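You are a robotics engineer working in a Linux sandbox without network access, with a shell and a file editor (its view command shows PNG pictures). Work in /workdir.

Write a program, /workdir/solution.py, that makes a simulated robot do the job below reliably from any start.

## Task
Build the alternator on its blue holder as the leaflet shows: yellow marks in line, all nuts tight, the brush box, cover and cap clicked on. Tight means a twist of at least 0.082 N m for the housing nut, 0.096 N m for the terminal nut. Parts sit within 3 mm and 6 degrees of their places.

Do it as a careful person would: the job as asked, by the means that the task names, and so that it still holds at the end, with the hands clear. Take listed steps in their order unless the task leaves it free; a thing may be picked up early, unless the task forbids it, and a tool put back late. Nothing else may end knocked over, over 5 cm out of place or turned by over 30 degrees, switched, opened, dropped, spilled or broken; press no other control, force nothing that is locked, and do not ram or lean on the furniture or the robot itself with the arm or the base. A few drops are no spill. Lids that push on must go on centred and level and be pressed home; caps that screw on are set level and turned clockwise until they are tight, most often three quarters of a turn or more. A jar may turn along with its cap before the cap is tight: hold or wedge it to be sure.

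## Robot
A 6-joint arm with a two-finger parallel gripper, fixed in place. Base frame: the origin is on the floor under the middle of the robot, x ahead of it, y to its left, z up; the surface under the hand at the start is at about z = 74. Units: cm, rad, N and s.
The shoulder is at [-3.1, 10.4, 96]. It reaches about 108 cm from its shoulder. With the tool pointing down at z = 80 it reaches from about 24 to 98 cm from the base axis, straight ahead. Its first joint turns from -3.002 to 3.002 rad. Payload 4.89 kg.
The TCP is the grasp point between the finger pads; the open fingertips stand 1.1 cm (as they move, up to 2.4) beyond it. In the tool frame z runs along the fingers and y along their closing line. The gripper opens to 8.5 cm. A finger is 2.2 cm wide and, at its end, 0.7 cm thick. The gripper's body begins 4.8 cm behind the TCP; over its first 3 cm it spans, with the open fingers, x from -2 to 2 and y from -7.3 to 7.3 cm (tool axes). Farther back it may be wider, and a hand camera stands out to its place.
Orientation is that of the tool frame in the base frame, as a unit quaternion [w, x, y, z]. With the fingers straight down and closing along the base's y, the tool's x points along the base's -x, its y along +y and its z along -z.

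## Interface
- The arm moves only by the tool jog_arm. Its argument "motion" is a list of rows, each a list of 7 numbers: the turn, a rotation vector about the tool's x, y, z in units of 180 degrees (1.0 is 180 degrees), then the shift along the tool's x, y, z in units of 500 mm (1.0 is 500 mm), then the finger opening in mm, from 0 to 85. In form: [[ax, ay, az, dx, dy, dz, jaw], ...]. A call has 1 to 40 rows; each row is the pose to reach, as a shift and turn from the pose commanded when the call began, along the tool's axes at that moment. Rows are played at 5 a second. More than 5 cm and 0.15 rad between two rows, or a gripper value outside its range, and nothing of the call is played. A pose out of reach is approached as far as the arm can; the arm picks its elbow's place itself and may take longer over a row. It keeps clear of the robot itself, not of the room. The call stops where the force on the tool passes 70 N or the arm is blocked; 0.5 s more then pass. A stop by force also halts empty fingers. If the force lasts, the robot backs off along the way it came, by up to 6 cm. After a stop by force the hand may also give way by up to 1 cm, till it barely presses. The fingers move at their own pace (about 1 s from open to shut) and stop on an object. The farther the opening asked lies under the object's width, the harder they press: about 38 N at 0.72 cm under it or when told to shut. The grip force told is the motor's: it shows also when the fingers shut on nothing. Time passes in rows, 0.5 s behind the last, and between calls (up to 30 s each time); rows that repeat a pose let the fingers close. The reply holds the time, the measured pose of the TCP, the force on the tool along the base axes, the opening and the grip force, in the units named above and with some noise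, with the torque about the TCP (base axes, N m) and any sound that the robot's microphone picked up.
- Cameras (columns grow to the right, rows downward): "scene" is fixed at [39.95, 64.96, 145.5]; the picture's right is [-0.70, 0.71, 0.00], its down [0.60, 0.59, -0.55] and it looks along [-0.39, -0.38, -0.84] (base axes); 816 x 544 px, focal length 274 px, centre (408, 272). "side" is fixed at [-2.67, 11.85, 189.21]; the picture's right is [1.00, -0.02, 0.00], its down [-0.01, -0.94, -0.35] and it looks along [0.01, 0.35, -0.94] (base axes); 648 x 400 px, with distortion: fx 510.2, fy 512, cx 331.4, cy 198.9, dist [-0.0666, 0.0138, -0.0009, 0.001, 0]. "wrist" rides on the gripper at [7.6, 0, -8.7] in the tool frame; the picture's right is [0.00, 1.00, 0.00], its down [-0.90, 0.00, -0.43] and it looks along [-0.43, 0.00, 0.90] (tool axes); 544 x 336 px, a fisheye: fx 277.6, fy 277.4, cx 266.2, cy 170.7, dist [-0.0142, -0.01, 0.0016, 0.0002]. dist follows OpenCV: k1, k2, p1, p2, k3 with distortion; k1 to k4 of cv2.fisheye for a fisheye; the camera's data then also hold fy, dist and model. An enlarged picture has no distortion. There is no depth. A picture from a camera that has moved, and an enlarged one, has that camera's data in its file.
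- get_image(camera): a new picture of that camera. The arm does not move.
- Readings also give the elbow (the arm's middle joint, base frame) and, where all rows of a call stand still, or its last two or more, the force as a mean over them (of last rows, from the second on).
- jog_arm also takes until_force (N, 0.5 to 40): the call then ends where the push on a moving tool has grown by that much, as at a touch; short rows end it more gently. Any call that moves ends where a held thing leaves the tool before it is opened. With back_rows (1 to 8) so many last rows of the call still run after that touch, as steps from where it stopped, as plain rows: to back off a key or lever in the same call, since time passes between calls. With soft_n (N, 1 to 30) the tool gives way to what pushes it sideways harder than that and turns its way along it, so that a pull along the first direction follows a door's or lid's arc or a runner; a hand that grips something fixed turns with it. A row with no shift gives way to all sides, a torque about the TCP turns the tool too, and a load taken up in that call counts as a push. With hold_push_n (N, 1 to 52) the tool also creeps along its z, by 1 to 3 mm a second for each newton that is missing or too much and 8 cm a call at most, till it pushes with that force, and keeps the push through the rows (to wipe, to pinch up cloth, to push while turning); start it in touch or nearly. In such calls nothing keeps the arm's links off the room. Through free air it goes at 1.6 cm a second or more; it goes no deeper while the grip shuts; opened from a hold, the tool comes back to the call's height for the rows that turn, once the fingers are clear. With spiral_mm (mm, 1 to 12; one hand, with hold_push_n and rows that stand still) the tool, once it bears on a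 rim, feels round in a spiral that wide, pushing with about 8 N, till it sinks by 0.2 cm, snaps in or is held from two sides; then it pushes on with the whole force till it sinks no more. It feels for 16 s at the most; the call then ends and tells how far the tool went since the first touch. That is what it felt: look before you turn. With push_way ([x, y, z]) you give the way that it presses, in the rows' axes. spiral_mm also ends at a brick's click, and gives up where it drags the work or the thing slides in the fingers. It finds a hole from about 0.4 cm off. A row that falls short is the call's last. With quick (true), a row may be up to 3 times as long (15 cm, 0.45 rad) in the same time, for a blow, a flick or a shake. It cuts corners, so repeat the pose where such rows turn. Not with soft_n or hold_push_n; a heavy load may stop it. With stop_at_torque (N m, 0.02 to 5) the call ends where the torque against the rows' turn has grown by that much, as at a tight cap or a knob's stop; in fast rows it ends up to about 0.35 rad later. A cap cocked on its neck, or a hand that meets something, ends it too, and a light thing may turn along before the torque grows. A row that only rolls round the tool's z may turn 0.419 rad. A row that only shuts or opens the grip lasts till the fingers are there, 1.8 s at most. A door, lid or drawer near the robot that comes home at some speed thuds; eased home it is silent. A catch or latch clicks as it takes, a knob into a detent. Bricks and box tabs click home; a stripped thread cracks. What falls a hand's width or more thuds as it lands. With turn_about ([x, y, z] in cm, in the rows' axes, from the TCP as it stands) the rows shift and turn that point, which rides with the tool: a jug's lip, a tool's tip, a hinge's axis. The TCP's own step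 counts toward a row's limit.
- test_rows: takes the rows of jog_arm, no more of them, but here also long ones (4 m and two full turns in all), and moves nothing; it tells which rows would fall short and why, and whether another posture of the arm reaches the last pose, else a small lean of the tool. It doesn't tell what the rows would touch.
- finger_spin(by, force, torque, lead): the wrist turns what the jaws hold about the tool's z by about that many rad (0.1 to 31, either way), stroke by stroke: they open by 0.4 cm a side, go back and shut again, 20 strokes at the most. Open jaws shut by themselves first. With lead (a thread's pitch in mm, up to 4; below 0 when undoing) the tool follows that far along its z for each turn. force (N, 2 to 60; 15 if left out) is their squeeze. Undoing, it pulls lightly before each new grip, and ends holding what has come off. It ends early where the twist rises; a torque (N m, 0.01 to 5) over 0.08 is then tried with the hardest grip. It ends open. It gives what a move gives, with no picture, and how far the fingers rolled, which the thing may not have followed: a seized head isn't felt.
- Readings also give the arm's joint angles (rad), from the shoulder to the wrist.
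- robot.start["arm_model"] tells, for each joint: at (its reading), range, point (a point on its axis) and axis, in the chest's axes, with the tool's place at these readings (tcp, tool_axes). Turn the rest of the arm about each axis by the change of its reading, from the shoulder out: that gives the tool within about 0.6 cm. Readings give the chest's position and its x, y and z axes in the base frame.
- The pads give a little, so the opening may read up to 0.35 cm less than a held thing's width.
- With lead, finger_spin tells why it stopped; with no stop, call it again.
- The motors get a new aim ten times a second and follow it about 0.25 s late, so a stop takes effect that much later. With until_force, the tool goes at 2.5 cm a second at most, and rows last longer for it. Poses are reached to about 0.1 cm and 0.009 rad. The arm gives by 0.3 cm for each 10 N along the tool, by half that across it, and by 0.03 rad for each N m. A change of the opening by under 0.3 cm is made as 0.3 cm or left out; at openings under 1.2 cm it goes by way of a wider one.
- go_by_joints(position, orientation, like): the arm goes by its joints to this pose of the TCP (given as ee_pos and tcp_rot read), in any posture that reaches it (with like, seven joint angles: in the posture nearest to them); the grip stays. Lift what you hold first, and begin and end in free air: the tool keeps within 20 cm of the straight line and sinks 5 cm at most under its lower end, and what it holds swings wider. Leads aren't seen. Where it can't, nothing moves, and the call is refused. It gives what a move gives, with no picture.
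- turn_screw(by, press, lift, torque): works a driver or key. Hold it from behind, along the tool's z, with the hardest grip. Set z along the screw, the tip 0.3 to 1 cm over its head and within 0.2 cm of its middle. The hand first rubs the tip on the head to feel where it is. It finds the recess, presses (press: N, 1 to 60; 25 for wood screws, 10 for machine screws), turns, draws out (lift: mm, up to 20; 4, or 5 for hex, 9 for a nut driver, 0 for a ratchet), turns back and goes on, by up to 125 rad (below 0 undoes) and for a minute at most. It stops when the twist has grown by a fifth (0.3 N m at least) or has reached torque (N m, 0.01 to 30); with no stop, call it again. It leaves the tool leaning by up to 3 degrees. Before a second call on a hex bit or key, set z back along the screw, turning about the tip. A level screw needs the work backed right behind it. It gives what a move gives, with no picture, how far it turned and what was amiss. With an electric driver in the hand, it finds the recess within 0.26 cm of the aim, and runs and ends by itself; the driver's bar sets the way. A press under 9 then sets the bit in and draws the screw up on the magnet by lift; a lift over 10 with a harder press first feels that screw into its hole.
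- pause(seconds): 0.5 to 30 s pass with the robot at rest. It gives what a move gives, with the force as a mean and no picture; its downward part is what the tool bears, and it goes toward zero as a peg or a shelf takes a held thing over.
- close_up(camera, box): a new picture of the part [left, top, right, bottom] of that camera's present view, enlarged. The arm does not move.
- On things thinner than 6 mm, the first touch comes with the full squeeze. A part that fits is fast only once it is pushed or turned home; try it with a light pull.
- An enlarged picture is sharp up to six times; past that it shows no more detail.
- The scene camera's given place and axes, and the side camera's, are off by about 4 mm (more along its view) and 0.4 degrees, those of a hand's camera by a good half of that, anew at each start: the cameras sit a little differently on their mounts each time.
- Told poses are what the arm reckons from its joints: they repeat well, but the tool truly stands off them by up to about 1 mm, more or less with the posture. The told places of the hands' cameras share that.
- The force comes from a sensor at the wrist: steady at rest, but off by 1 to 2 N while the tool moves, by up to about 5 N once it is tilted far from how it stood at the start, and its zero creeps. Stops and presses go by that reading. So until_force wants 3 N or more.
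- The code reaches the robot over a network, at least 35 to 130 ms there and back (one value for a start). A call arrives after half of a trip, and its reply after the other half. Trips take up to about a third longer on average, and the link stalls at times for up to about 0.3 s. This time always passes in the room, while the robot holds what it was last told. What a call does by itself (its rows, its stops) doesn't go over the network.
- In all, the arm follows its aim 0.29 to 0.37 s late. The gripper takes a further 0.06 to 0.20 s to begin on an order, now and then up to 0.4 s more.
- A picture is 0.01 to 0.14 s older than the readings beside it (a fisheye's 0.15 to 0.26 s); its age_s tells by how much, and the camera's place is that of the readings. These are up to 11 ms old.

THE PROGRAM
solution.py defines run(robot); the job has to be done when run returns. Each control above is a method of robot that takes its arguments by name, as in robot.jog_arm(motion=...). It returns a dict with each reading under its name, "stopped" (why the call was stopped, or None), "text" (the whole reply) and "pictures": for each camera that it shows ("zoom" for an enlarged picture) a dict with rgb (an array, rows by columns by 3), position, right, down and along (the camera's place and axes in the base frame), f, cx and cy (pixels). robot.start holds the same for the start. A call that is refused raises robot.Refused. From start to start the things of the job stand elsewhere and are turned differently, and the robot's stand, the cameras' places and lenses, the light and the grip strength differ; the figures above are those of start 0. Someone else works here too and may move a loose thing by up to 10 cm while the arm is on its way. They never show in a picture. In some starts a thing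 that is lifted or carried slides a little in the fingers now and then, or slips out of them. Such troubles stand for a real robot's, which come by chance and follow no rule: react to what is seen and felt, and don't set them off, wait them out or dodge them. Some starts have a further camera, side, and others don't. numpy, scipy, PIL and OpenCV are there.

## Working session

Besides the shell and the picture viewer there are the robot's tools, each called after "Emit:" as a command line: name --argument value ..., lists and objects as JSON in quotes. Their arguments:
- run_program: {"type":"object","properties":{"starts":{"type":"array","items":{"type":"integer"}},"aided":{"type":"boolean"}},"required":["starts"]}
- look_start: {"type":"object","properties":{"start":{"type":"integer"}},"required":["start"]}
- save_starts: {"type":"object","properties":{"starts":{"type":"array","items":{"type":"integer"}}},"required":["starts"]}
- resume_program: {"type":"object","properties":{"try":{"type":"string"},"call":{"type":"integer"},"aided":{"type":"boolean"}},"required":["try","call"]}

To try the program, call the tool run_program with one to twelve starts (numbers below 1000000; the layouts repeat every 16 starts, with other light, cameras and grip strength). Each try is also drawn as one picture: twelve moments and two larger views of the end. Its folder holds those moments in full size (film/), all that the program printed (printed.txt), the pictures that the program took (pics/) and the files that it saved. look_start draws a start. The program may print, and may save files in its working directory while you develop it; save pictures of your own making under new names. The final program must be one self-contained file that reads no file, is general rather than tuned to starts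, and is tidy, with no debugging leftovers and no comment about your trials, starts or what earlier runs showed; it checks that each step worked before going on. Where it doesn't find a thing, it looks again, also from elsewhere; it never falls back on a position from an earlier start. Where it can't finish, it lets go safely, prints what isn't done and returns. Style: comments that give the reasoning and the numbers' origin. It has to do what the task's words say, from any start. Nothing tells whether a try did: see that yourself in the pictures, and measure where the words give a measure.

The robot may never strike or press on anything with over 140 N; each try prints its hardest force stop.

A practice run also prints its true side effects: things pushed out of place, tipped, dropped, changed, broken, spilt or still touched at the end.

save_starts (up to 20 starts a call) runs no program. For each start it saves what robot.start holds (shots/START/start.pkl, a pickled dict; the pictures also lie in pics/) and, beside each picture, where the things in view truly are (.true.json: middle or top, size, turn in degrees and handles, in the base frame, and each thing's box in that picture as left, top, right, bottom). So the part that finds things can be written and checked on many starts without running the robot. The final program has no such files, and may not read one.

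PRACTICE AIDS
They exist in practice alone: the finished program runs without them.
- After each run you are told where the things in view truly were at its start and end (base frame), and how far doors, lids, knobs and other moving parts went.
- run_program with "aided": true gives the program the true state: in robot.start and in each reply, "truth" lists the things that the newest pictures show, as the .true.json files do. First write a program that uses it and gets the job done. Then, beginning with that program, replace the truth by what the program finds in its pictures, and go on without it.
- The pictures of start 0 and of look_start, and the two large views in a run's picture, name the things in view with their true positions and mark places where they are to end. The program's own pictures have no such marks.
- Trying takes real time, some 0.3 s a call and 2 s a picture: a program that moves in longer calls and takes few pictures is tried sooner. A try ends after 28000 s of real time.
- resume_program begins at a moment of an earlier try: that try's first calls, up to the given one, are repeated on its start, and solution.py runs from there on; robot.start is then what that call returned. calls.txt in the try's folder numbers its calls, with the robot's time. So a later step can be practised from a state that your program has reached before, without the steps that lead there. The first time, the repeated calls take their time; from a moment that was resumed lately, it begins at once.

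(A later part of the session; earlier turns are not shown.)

View /workdir/tmp/s.png

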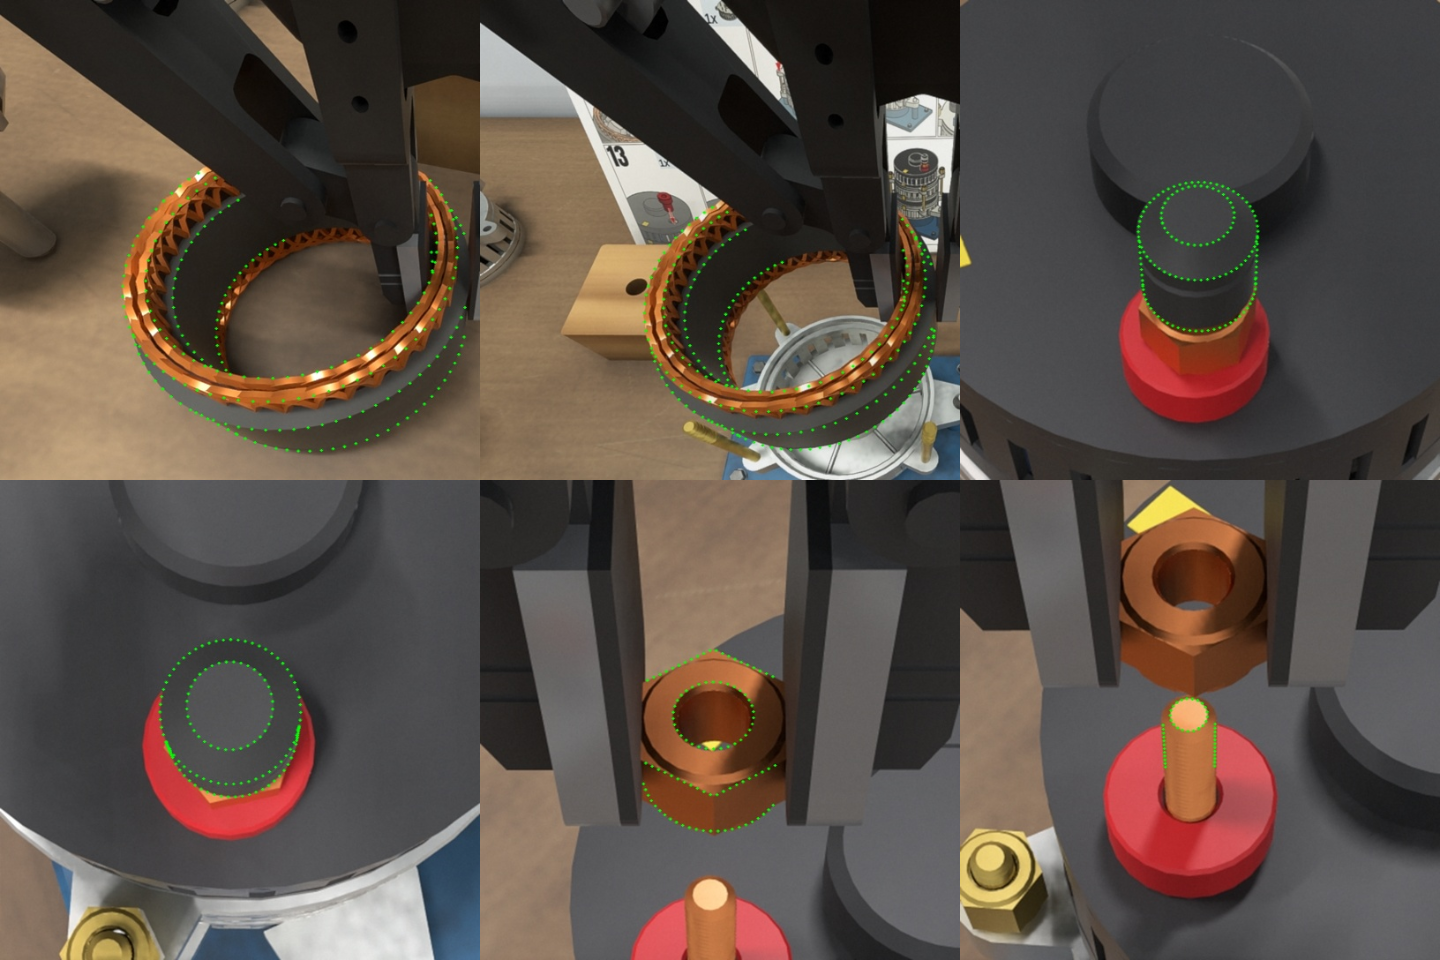

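```bash
cd /workdir; ls; wc -l src/*.py
```

```text
__pycache__
dev
old
pics
runs
shots
solution.py
src
start0
tmp
   87 src/a_head.py
  231 src/b_shapes.py
  208 src/c_vision.py
  213 src/c_wmap.py
  300 src/d_arm.py
   93 src/e_part.py
  197 src/f_scout.py
  206 src/g_hand.py
  371 src/h_job.py
 1906 total
```

```bash
cd /workdir; cat src/a_head.py src/b_shapes.py src/c_vision.py
```

```text
"""Builds the small alternator on its blue holder, in the leaflet's order.

Units are cm, rad and N.  Each part has a frame of its own: the origin lies on its axis at the
height of its foot, and once it is built in, its yellow mark points along -y and the holder's
thick pin stands on +x.  All sizes were measured on enlarged pictures of the parts.
"""
import contextlib
import functools
import itertools
import math

import cv2
import numpy as np
from scipy.spatial.distance import cdist
from scipy.spatial.transform import Rotation

PI = math.pi
UP = np.array([0.0, 0.0, 1.0])


def wrap(angle):
    return (angle + PI) % (2 * PI) - PI


def turn(vector):
    return Rotation.from_rotvec(vector).as_matrix()


def rotvec(matrix):
    return Rotation.from_matrix(matrix).as_rotvec()


def heading(angle):
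    return np.array([math.cos(angle), math.sin(angle), 0.0])


def norm(vector):
    return float(np.linalg.norm(vector))


class Pose:
    """A frame: its origin p and its axes, the columns of R."""

    def __init__(self, p=(0, 0, 0), R=None):
        self.p = np.array(p, float)
        self.R = np.eye(3) if R is None else np.array(R, float)

    @staticmethod
    def level(p, yaw=0.0):
        return Pose(p, turn(yaw * UP))

    def __matmul__(self, other):
        return Pose(self.p + self.R @ other.p, self.R @ other.R)

    def inverse(self):
        return Pose(-self.R.T @ self.p, self.R.T)

    def out(self, points):
        """Points of this frame, in the outer one."""
        return np.asarray(points, float) @ self.R.T + self.p

    def into(self, points):
        return (np.asarray(points, float) - self.p) @ self.R

    def shifted(self, by):
        return Pose(self.p + by, self.R)

    def raised(self, by):
        return self.shifted(by * UP)

    @property
    def yaw(self):
        return math.atan2(self.R[1, 0] - self.R[0, 1], self.R[0, 0] + self.R[1, 1])

    @property
    def tilt(self):
        return math.acos(min(1.0, max(-1.0, self.R[2, 2])))


class Trouble(Exception):
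    """A step did not work out, but may be tried again."""


class GiveUp(Exception):
    """The job cannot go on."""


# ------------------------------------------------------------------------------------------
# Outlines: the edges of each part that show in a picture
# ------------------------------------------------------------------------------------------

class Shape:
    """Edge points with their tangents, and the upright tubes that may hide them."""

    def __init__(self, spacing, period=2 * PI):
        self.spacing = spacing
        self.period = period            # the turn after which it looks the same; 0 if round
        self.points, self.tangents = np.zeros((0, 3)), np.zeros((0, 3))
        self.walls, self.solids, self.bulk = [], [], []

    def _add(self, points, tangents):
        self.points = np.vstack([self.points, points])
        self.tangents = np.vstack([self.tangents, tangents])
        return self

    def ring(self, r, z, at=(0, 0), middle=0.0, span=2 * PI):
        n = max(math.ceil(r * span / self.spacing), math.ceil(2 * span))
        a = middle + span * ((np.arange(n) + 0.5) / n - 0.5)
        return self._add(np.c_[at[0] + r * np.cos(a), at[1] + r * np.sin(a), np.full(n, z)],
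                         np.c_[-np.sin(a), np.cos(a), np.zeros(n)])

    def lines(self, corners, z, closed=True):
        corners = np.c_[np.array(corners, float), np.full(len(corners), z)]
        for a, b in zip(corners, np.roll(corners, -1, axis=0) if closed else corners[1:]):
            n = math.ceil(norm(b - a) / self.spacing)
            self._add(a + np.outer((np.arange(n) + 0.5) / n, b - a),
                      np.tile((b - a) / norm(b - a), (n, 1)))
        return self

    def wall(self, r, low, high, at=(0, 0)):
        """An upright cylinder, of which the two flanks show."""
        self.walls.append((np.array(at, float), r, low, high))
        return self

    def solid(self, r, low, high, at=(0, 0), bore=-1.0):
        self.solids.append((np.array(at, float), r, bore, low, high))
        return self.column(r, high, at)

    def column(self, r, top, at=(0, 0)):
        """Room that the hand has to keep out of."""
        self.bulk.append((at[0], at[1], r, top))
        return self

    def columns(self, pose):
        bulk = np.array(self.bulk)
        tops = pose.out(bulk[:, [0, 1, 3]])
        return np.c_[tops[:, :2], bulk[:, 2], tops[:, 2]]

    def underside(self):
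        return np.array([[x, y, 0] + r * heading(k * PI / 4) for x, y, r, _ in self.bulk for k in range(8)])

    def seen_from(self, eye):
        """The edge points that the part itself leaves free to an eye in its own frame."""
        points, tangents = [self.points], [self.tangents]
        for at, r, low, high in self.walls:
            way = eye[:2] - at
            z = np.linspace(low, high, max(3, math.ceil((high - low) / self.spacing / 1.5)))
            for side in (-1, 1):
                a = math.atan2(way[1], way[0]) + side * math.acos(min(1.0, r / norm(way)))
                points.append(np.c_[np.tile(at + r * heading(a)[:2], (len(z), 1)), z])
                tangents.append(np.tile(UP, (len(z), 1)))
        points, tangents = np.vstack(points), np.vstack(tangents)
        slope = (eye[:2] - points[:, :2]) / np.maximum(eye[2] - points[:, 2:], 0.1)
        free = np.ones(len(points), bool)
        for at, r, bore, low, high in self.solids:
            # The sight line climbs through the tube's height from `first` to `last`.
            first, last = np.maximum(low - points[:, 2], 0.05), high - points[:, 2]
            foot = points[:, :2] - at
            nearest = np.clip(-(foot * slope).sum(1) / ((slope ** 2).sum(1) + 1e-9),
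                              first, np.maximum(first, last))
            off = [np.linalg.norm(foot + slope * t[:, None], axis=1) for t in (nearest, first, last)]
            free &= ~((last > first) & (off[0] < r - 0.01) & (np.maximum(off[1], off[2]) > bore + 0.01))
        return points[free], tangents[free]


STUD_ANGLES = np.radians([45.0, 135.0, -141.9, -38.1])
STUDS = [6.155 * heading(a)[:2] for a in STUD_ANGLES]
TERMINAL = np.array([3.345, -1.355])    # the copper stud; the rectifier's peg mirrors it
PEG = TERMINAL * [-1, 1]
REGULATOR_AT = np.array([0.0, -3.64])


def holder_shape():
    s = Shape(0.35)
    s.ring(4.165, 3.52).ring(2.8, 3.52).ring(4.165, 0.59).ring(2.8, 0.59).solid(4.165, 0, 3.52, bore=2.8)
    s.lines([(9.48, 5.49), (-9.48, 5.49), (-9.48, -5.49), (9.48, -5.49)], 0.57)
    for x, r, tip in ((7.2, 0.47, 0.236), (-6.8, 0.307, 0.153)):
        at = (x, 0)
        s.ring(0.79, 3.93, at).wall(0.79, 0.8, 3.7, at).solid(0.79, 0, 3.93, at)
        s.ring(tip, 6.19, at).wall(r, 4.1, 5.5, at).solid(r, 0, 5.9, at).column(r, 6.2, at)
    for x in np.linspace(-8.7, 8.7, 16):
        for y in np.linspace(-4.7, 4.7, 9):
            if abs(x) > 8 or abs(y) > 4:
                s.column(0.9, 1.0 if abs(x) > 7 and abs(y) > 3 else 0.6, (x, y))    # bolts in the corners
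    return s


def drive_end_shape():
    s = Shape(0.3)
    s.ring(5.41, 3.39).ring(5.175, 3.39).solid(5.41, 0.3, 3.39, bore=4.7)
    s.ring(2.25, 1.67).ring(1.91, 1.67).ring(0.97, 0.31).solid(2.25, 0, 1.67, bore=1.85)
    for x, hole, end in ((7.2, 0.496, 1.12), (-6.8, 0.33, 0.96)):
        s.ring(hole, 1.59, (x, 0)).ring(end, 1.59, (x, 0), 0 if x > 0 else PI, 2.2)
        s.column(end, 1.6, (x, 0)).column(1.7, 1.6, (0.8 * x, 0))
    for at in STUDS:
        s.wall(0.28, 4.0, 9.4, at).ring(0.19, 9.83, at).solid(0.28, 2, 9.7, at).column(0.8, 3.4, at)
    return s


def slip_ring_end_shape():
    s = Shape(0.22)
    s.ring(1.456, 4.62).ring(0.85, 4.62).solid(1.456, 0, 4.62, bore=0.85).column(5.41, 3.55)
    for a, span in ((0, 0.8), (PI / 2, 1.0), (PI, 0.8), (-PI / 2, 1.25)):
        s.ring(5.39, 3.55, middle=a + (0.06 * math.cos(a)), span=span)
    for a, at in zip(STUD_ANGLES, STUDS):
        s.ring(0.34, 3.55, at).ring(0.745, 3.55, at, a, 2.4).column(0.8, 3.55, at)
    s.wall(0.284, 3.8, 9.6, TERMINAL).ring(0.21, 10.0, TERMINAL).solid(0.284, 0, 9.85, TERMINAL)
    s.wall(0.244, 3.7, 4.6, PEG)
    for x in (-1.1, 1.1):
        s.wall(0.19, 3.7, 4.4, REGULATOR_AT + [x, 0])
    return s


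def rectifier_shape():
    s = Shape(0.2)
    s.ring(2.38, 0.87, middle=PI / 2, span=3.3).ring(4.585, 0.87, middle=PI / 2, span=3.3)
    s.ring(0.84, 1.87, TERMINAL).ring(0.34, 1.87, TERMINAL).solid(0.84, 0, 1.87, TERMINAL)
    s.ring(0.84, 0.76, PEG).ring(0.3, 0.76, PEG).column(0.84, 0.8, PEG)
    for a in np.linspace(-0.1, PI + 0.1, 11):
        s.column(1.2, 1.2, 3.5 * heading(a))
    for k in range(6):
        diode = 3.095 * heading(PI / 2 + (k - 2.5) * 0.544)
        s.ring(0.583, 1.0, diode).ring(0.42, 1.18, diode)
    return s


def regulator_shape():
    s = Shape(0.1, PI)
    s.lines([(1.7, 0.695), (-1.7, 0.695), (-1.7, -0.695), (1.7, -0.695)], 0.895).solid(0.78, 0, 1.7)
    for x in (-1.1, 1.1):
        s.ring(0.238, 0.895, (x, 0)).column(0.9, 0.9, (x, 0))
    for k in range(4):
        for side in (-0.05, 0.05):
            x = (k - 1.5) * 0.298 + side
            s.lines([(x, -0.5), (x, 0.5)], 1.94, closed=False)
    return s


def brush_box_shape():
    s = Shape(0.1)
    s.ring(1.14, 1.9).ring(1.14, 0.0).wall(1.14, 0.2, 1.6).solid(1.14, 0, 1.9).solid(0.85, 0, 1.6, (0, -1.7))
    s.lines([(0.8, -1.1), (0.8, -2.557), (-0.8, -2.557), (-0.8, -1.1)], 1.63, closed=False)
    for x in (-1, 1):
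        s.lines([(x * 0.265, -1.17), (x * 0.531, -1.17), (x * 0.531, -2.35), (x * 0.265, -2.35)], 1.765)
    return s


def cover_shape():
    s = Shape(0.3)
    s.ring(5.196, 3.42).ring(5.196, 0.0).solid(5.196, 0, 3.42)
    s.ring(1.683, 3.42).ring(1.683, 4.4).ring(1.5, 4.63).solid(1.683, 0, 4.4)
    s.spacing = 0.12    # the hole and the mark are all that tell how it is turned
    s.ring(0.76, 3.42, TERMINAL)
    return s.lines([(0.46, -3.9), (-0.46, -3.9), (-0.46, -5.12), (0.46, -5.12)], 3.42)


def nut_shape(flats, height):
    s = Shape(0.07, PI / 3)
    s.lines([flats / math.sqrt(3) * heading(PI / 6 + k * PI / 3)[:2] for k in range(6)], height - 0.09)
    return s.ring(0.369, height).ring(flats / 2, 0.0).solid(flats / 2, 0, height - 0.09)


def bearing_shape(outer, seal_out, seal_in, bore, height):
    s = Shape(0.15, 0)
    for r in (outer, seal_out, seal_in, bore):
        s.ring(r, height)
    return s.column(outer, height)


def stator_shape():
    s = Shape(0.35, 0)
    s.ring(4.99, 3.41).ring(4.99, 1.0).ring(3.836, 3.41).ring(3.836, 1.0).wall(4.99, 1.1, 3.3)
    s.ring(4.564, 4.34).ring(3.983, 4.34)
    return s.solid(4.99, 1.0, 3.41, bore=3.836).solid(4.564, 0, 4.34, bore=3.983)


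def rotor_shape():
    s = Shape(0.12, 0)
    s.ring(0.36, 13.79).wall(0.591, 9.7, 13.3).solid(0.591, 8.7, 13.5)
    s.ring(0.881, 9.51).ring(0.881, 8.7).solid(0.881, 8.7, 9.51)
    s.spacing = 0.4
    return s.ring(3.7, 7.8).wall(3.74, 4.8, 7.2).column(3.8, 8.7)


def cap_shape():
    s = Shape(0.08, 0).ring(0.447, 1.524).ring(0.745, 1.22).ring(0.745, 0.06).wall(0.745, 0.1, 1.1)
    return s.solid(0.745, 0, 1.22).solid(0.55, 0, 1.42)


def bush_shape():
    s = Shape(0.1, 0).ring(1.042, 2.325).ring(0.338, 2.325).ring(1.042, 1.61).ring(0.674, 0.05)
    return s.wall(0.674, 0.1, 1.4).solid(1.042, 1.61, 2.325).solid(0.674, 0, 1.61)


def sleeve_shape():
    return Shape(0.12, 0).ring(1.642, 0.85).ring(0.979, 0.85).ring(1.642, 0.02).solid(1.642, 0, 0.85)


SHAPES = {
    "holder": holder_shape(),
    "drive end housing": drive_end_shape(),
    "large bearing": bearing_shape(1.724, 1.479, 1.0, 0.754, 1.06),
    "stator": stator_shape(),
    "rotor": rotor_shape(),
    "small bearing": bearing_shape(1.376, 1.19, 0.821, 0.633, 0.76),
    "sleeve": sleeve_shape(),
    "slip ring housing": slip_ring_end_shape(),
    "housing nut": nut_shape(1.19, 1.11),
    "rectifier": rectifier_shape(),
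    "regulator": regulator_shape(),
    "brush box": brush_box_shape(),
    "cover": cover_shape(),
    "bush": bush_shape(),
    "terminal nut": nut_shape(1.41, 0.9),
    "cap": cap_shape(),
}


# ------------------------------------------------------------------------------------------
# Vision: outlines are searched for in a picture, then fitted to its edges
# ------------------------------------------------------------------------------------------

def tip_reach(opening):
    """How far the fingertips stand beyond the TCP.  They swing on links 5.7 cm long."""
    return math.sqrt(5.7 ** 2 - (opening / 2 - 0.55) ** 2) - 3.25


def camera_pose(picture):
    axes = np.array([picture[k] for k in ("right", "down", "along")], float).T
    return Pose(picture["position"], turn(rotvec(axes)))


class View:
    """A picture without distortion, and where the hand was when it was taken."""

    def __init__(self, picture, tool=None, opening=0.0, fix=None):
        self.rgb = np.asarray(picture["rgb"])
        self.f, self.centre = picture["f"], np.array([picture["cx"], picture["cy"]])
        self.told = self.camera = camera_pose(picture)
        self.tool, self.opening = tool, opening
        if fix:
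            self.correct(fix)
        # The root evens out the contrast of dark and bright parts.
        self.image = cv2.GaussianBlur(np.sqrt(self.rgb.astype(np.float32) / 255), (0, 0), 1.0)

    def correct(self, fix):
        """`fix` shifts and turns the camera from its told place, along the tool's axes."""
        mount = Pose(self.told.p, self.tool.R)
        self.camera = mount @ fix @ mount.inverse() @ self.told

    def project(self, points):
        q = self.camera.into(points)
        return q[..., :2] / np.maximum(q[..., 2:], 1e-3) * self.f + self.centre

    def scale(self, point):
        """Pixels to a cm at that point."""
        return self.f / max(self.camera.into(point)[2], 1.0)

    def on_plane(self, pixel, z):
        ray = np.append((np.asarray(pixel, float) - self.centre) / self.f, 1.0) @ self.camera.R.T
        return self.camera.p + ray * (z - self.camera.p[2]) / ray[2]

    def shows(self, points, margin=4):
        """Whether points lie in the picture and not behind a finger (2.2 cm wide)."""
        pixels = self.project(points)
        free = ((pixels > margin) & (pixels < np.array(self.rgb.shape[1::-1]) - 1 - margin)).all(-1)
        if self.tool:
            q, eye = self.tool.into(points), self.tool.into(self.camera.p)
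            # The sight line crosses the fingers' near and far faces; does it meet one between?
            shares = [(x - q[..., 0]) / np.maximum(eye[0] - q[..., 0], 1e-3) for x in (-1.15, 1.15)]
            tip = tip_reach(self.opening) + 0.05
            below = (q[..., 2] - tip) / np.maximum(q[..., 2] - eye[2], 1e-3)
            first, last = np.maximum(np.maximum(shares[0], below), 0), shares[1]
            ends = [q + share[..., None] * (eye - q) for share in (first, last)]
            aside = [np.abs(end[..., 1]) - self.opening / 2 for end in ends]
            free &= ~((last > first) & (aside[0] > -0.08) & (aside[1] < 0.9 + 0.5 * (tip - ends[1][..., 2])))
        return free

    def sample(self, image, points):
        pixels = self.project(points).astype(np.float32)
        return cv2.remap(image, pixels[..., 0], pixels[..., 1], cv2.INTER_LINEAR,
                         borderMode=cv2.BORDER_REPLICATE)

    def edges(self, points, tangents, window):
        """For each point the nearest strong edge across its tangent: normal, offset, strength."""
        pixels = self.project(points)
        along = self.project(points + 0.01 * tangents) - pixels
        along /= np.linalg.norm(along, axis=1, keepdims=True) + 1e-12
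        normals = np.c_[-along[:, 1], along[:, 0]]
        steps = np.arange(-window - 2, window + 3)
        profile = 0
        for aside in (-1.5, 0.0, 1.5):
            at = (pixels + aside * along)[:, None] + normals[:, None] * steps[None, :, None]
            at = at.astype(np.float32)
            profile = profile + cv2.remap(self.image, at[..., 0], at[..., 1], cv2.INTER_LINEAR,
                                          borderMode=cv2.BORDER_REPLICATE) / 3
        slope = np.linalg.norm(profile[:, 2:] - profile[:, :-2], axis=2) / 2
        before, here, after = slope[:, :-2], slope[:, 1:-1], slope[:, 2:]
        peaks = here * (here >= before) * (here >= after)
        best = np.argmax(np.sqrt(peaks) * np.exp(-0.5 * (steps[2:-2] / (0.8 * window)) ** 2), axis=1)
        a, b, c, strength = (v[np.arange(len(best)), best] for v in (before, here, after, peaks))
        offset = steps[2:-2][best] + np.clip(0.5 * (a - c) / np.minimum(a - 2 * b + c, -1e-9), -0.5, 0.5)
        # The wood's grain stays under 0.005 a pixel; the parts' edges have 0.02 and more.
        return normals, offset, np.clip((strength - 0.004) / 0.012, 0, 1)


def visible_edges(shape, pose, view):
    points, tangents = shape.seen_from(pose.into(view.camera.p))
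    points, tangents = pose.out(points), tangents @ pose.R.T
    free = view.shows(points)
    return points[free], tangents[free], len(free)


def support(shape, pose, view):
    """The share of the outline in view that lies on an edge of the picture, within 0.3 mm."""
    points, tangents, count = visible_edges(shape, pose, view)
    if len(points) < 0.25 * count:
        return 0.0
    near = max(1.3, 0.03 * view.scale(points.mean(0)))
    _, offset, strength = view.edges(points, tangents, math.ceil(near) + 2)
    return float(np.mean(strength * (np.abs(offset) < near)))


def fit(shape, start, views, slack, windows=(0.2, 0.12, 0.07, 0.05, 0.04), axes=np.eye(3), fix=None):
    """Moves the outline onto the edges of the views, by robust least squares.

    `slack` tells how far the pose may be off: three shifts and three turns along `axes`.  With
    `fix`, the camera's place on the hand is fitted too, and returned with the pose."""
    pivot = shape.points.mean(0)
    slack = np.r_[slack, [0.3] * 3 + [0.006] * 3] if fix else np.array(slack, float)
    slack = np.maximum(slack, 1e-6)
    total, pose = np.zeros(len(slack)), start
    for window in windows:
        rows, misses, weights, scales = [], [], [], []
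        for view in views:
            points, tangents, _ = visible_edges(shape, pose, view)
            if len(points) < 5:
                continue
            reach = max(3, round(window * view.scale(points.mean(0))))
            normals, offset, strength = view.edges(points, tangents, reach)
            q = view.camera.into(points)
            grad = view.f / q[:, 2:] * np.c_[normals, -(normals * q[:, :2]).sum(1) / q[:, 2]]
            push = grad @ view.camera.R.T
            row = [push @ axes, np.cross(points - pose.out(pivot), push) @ axes]
            if fix:
                row += [-push @ view.tool.R, -np.cross(points - view.camera.p, push) @ view.tool.R]
            rows.append(np.hstack(row))
            misses.append(offset)
            weights.append(strength)
            scales.append(np.full(len(offset), max(0.8, reach / 4)))
        if not rows:
            break
        rows, misses = np.vstack(rows), np.concatenate(misses)
        weights, scales = np.concatenate(weights), np.concatenate(scales)
        step = np.zeros(len(slack))
        for _ in range(6):
            # Neighbouring points err together, so each counts as if it were good to 3 pixels.
            w = weights / (1 + ((misses - rows @ step) / scales) ** 2) / 3.0 ** 2
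            step = np.linalg.solve(rows.T @ (rows * w[:, None]) + np.diag(slack ** -2),
                                   rows.T @ (w * misses) - total / slack ** 2)
        total += step
        R = turn(axes @ step[3:6]) @ pose.R
        pose = Pose(pose.out(pivot) + axes @ step[:3] - R @ pivot, R)
        if fix:
            fix = fix @ Pose(step[6:9], turn(step[9:]))
            for view in views:
                view.correct(fix)
    return (pose, fix) if fix else pose


def edge_field(view, centre, z, cell, half):
    """The edges of the picture, seen from above in the plane z, as doubled angles."""
    grid = np.arange(-half, half + 1) * cell
    points = np.dstack([*np.meshgrid(centre[0] + grid, centre[1] + grid), np.full((len(grid),) * 2, z)])
    blur = 0.5 * cell * view.scale([centre[0], centre[1], z])
    image = view.sample(cv2.GaussianBlur(view.image, (0, 0), blur) if blur > 1 else view.image, points)
    gx, gy = (cv2.Sobel(image, cv2.CV_32F, *d, scale=1 / 8) for d in ((1, 0), (0, 1)))
    field = np.dstack([(gx * gx - gy * gy).sum(2), 2 * (gx * gy).sum(2)])
    # Every clear edge counts alike, so that a glint does not outweigh a whole outline.
    field *= (view.shows(points, 1) / ((gx * gx + gy * gy).sum(2) + 0.02 ** 2))[..., None]
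    return cv2.GaussianBlur(field.astype(np.float32), (0, 0), 0.6)


def search(shape, view, centre, radius, count=3, cell=None):
    """The likeliest upright poses of a shape within `radius` of `centre`."""
    size = np.linalg.norm(shape.points[:, :2], axis=1).max()
    cell = cell or max(0.04 + 0.018 * size, 1.0 / view.scale(centre))
    reach = math.ceil(radius / cell)
    pad = math.ceil((size + 1.2) / cell)
    turns = math.ceil(shape.period * size / (2 * cell)) if shape.period else 1
    base = np.median(shape.points[:, 2])
    fields, width = {}, 2 * reach + 1
    scores = np.zeros((turns, width, width), np.float32)
    for k in range(turns):
        pose = Pose.level(centre, k * shape.period / turns)
        points, tangents = shape.seen_from(pose.into(view.camera.p))
        # Each point is looked up in the plane nearest to its height, as the camera sees it there.
        layers = centre[2] + base + 1.5 * np.round((points[:, 2] - base) / 1.5)
        eye = view.camera.p
        ends = [eye + (p - eye) * ((layers - eye[2]) / (p[:, 2] - eye[2]))[:, None]
                for p in (pose.out(points), pose.out(points + 0.01 * tangents))]
        angles = 2 * np.arctan2(*(ends[1] - ends[0])[:, 1::-1].T)
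        cells = np.clip(np.round((ends[0] - centre)[:, :2] / cell).astype(int), -pad, pad) + pad
        score = np.zeros((width, width, 2), np.float32)
        for z, (i, j), way in zip(layers, cells, -np.c_[np.cos(angles), np.sin(angles)].astype(np.float32)):
            if z not in fields:
                fields[z] = edge_field(view, centre, z, cell, reach + pad)
            score += fields[z][j:j + width, i:i + width] * way
        scores[k] = score.sum(2) / len(points)
    found = []
    for _ in range(count):
        k, j, i = np.unravel_index(np.argmax(scores), scores.shape)
        found.append(Pose.level(centre + np.array([i - reach, j - reach, 0]) * cell, k * shape.period / turns))
        scores[np.arange(k - 3, k + 4) % turns, max(j - 3, 0):j + 4, max(i - 3, 0):i + 4] = -1
    return found


ON_BENCH = (1.0, 1.0, 0.08, 0, 0, 0.2)      # a part on the bench stands level; its height is known to 1 mm


def find(shape, view, centre, radius):
    """The best fitting upright pose near `centre`, with its support."""
    poses = [fit(shape, pose, [view], ON_BENCH) for pose in search(shape, view, centre, radius)]
    return max(((support(shape, pose, view), pose) for pose in poses), key=lambda pair: pair[0])
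```

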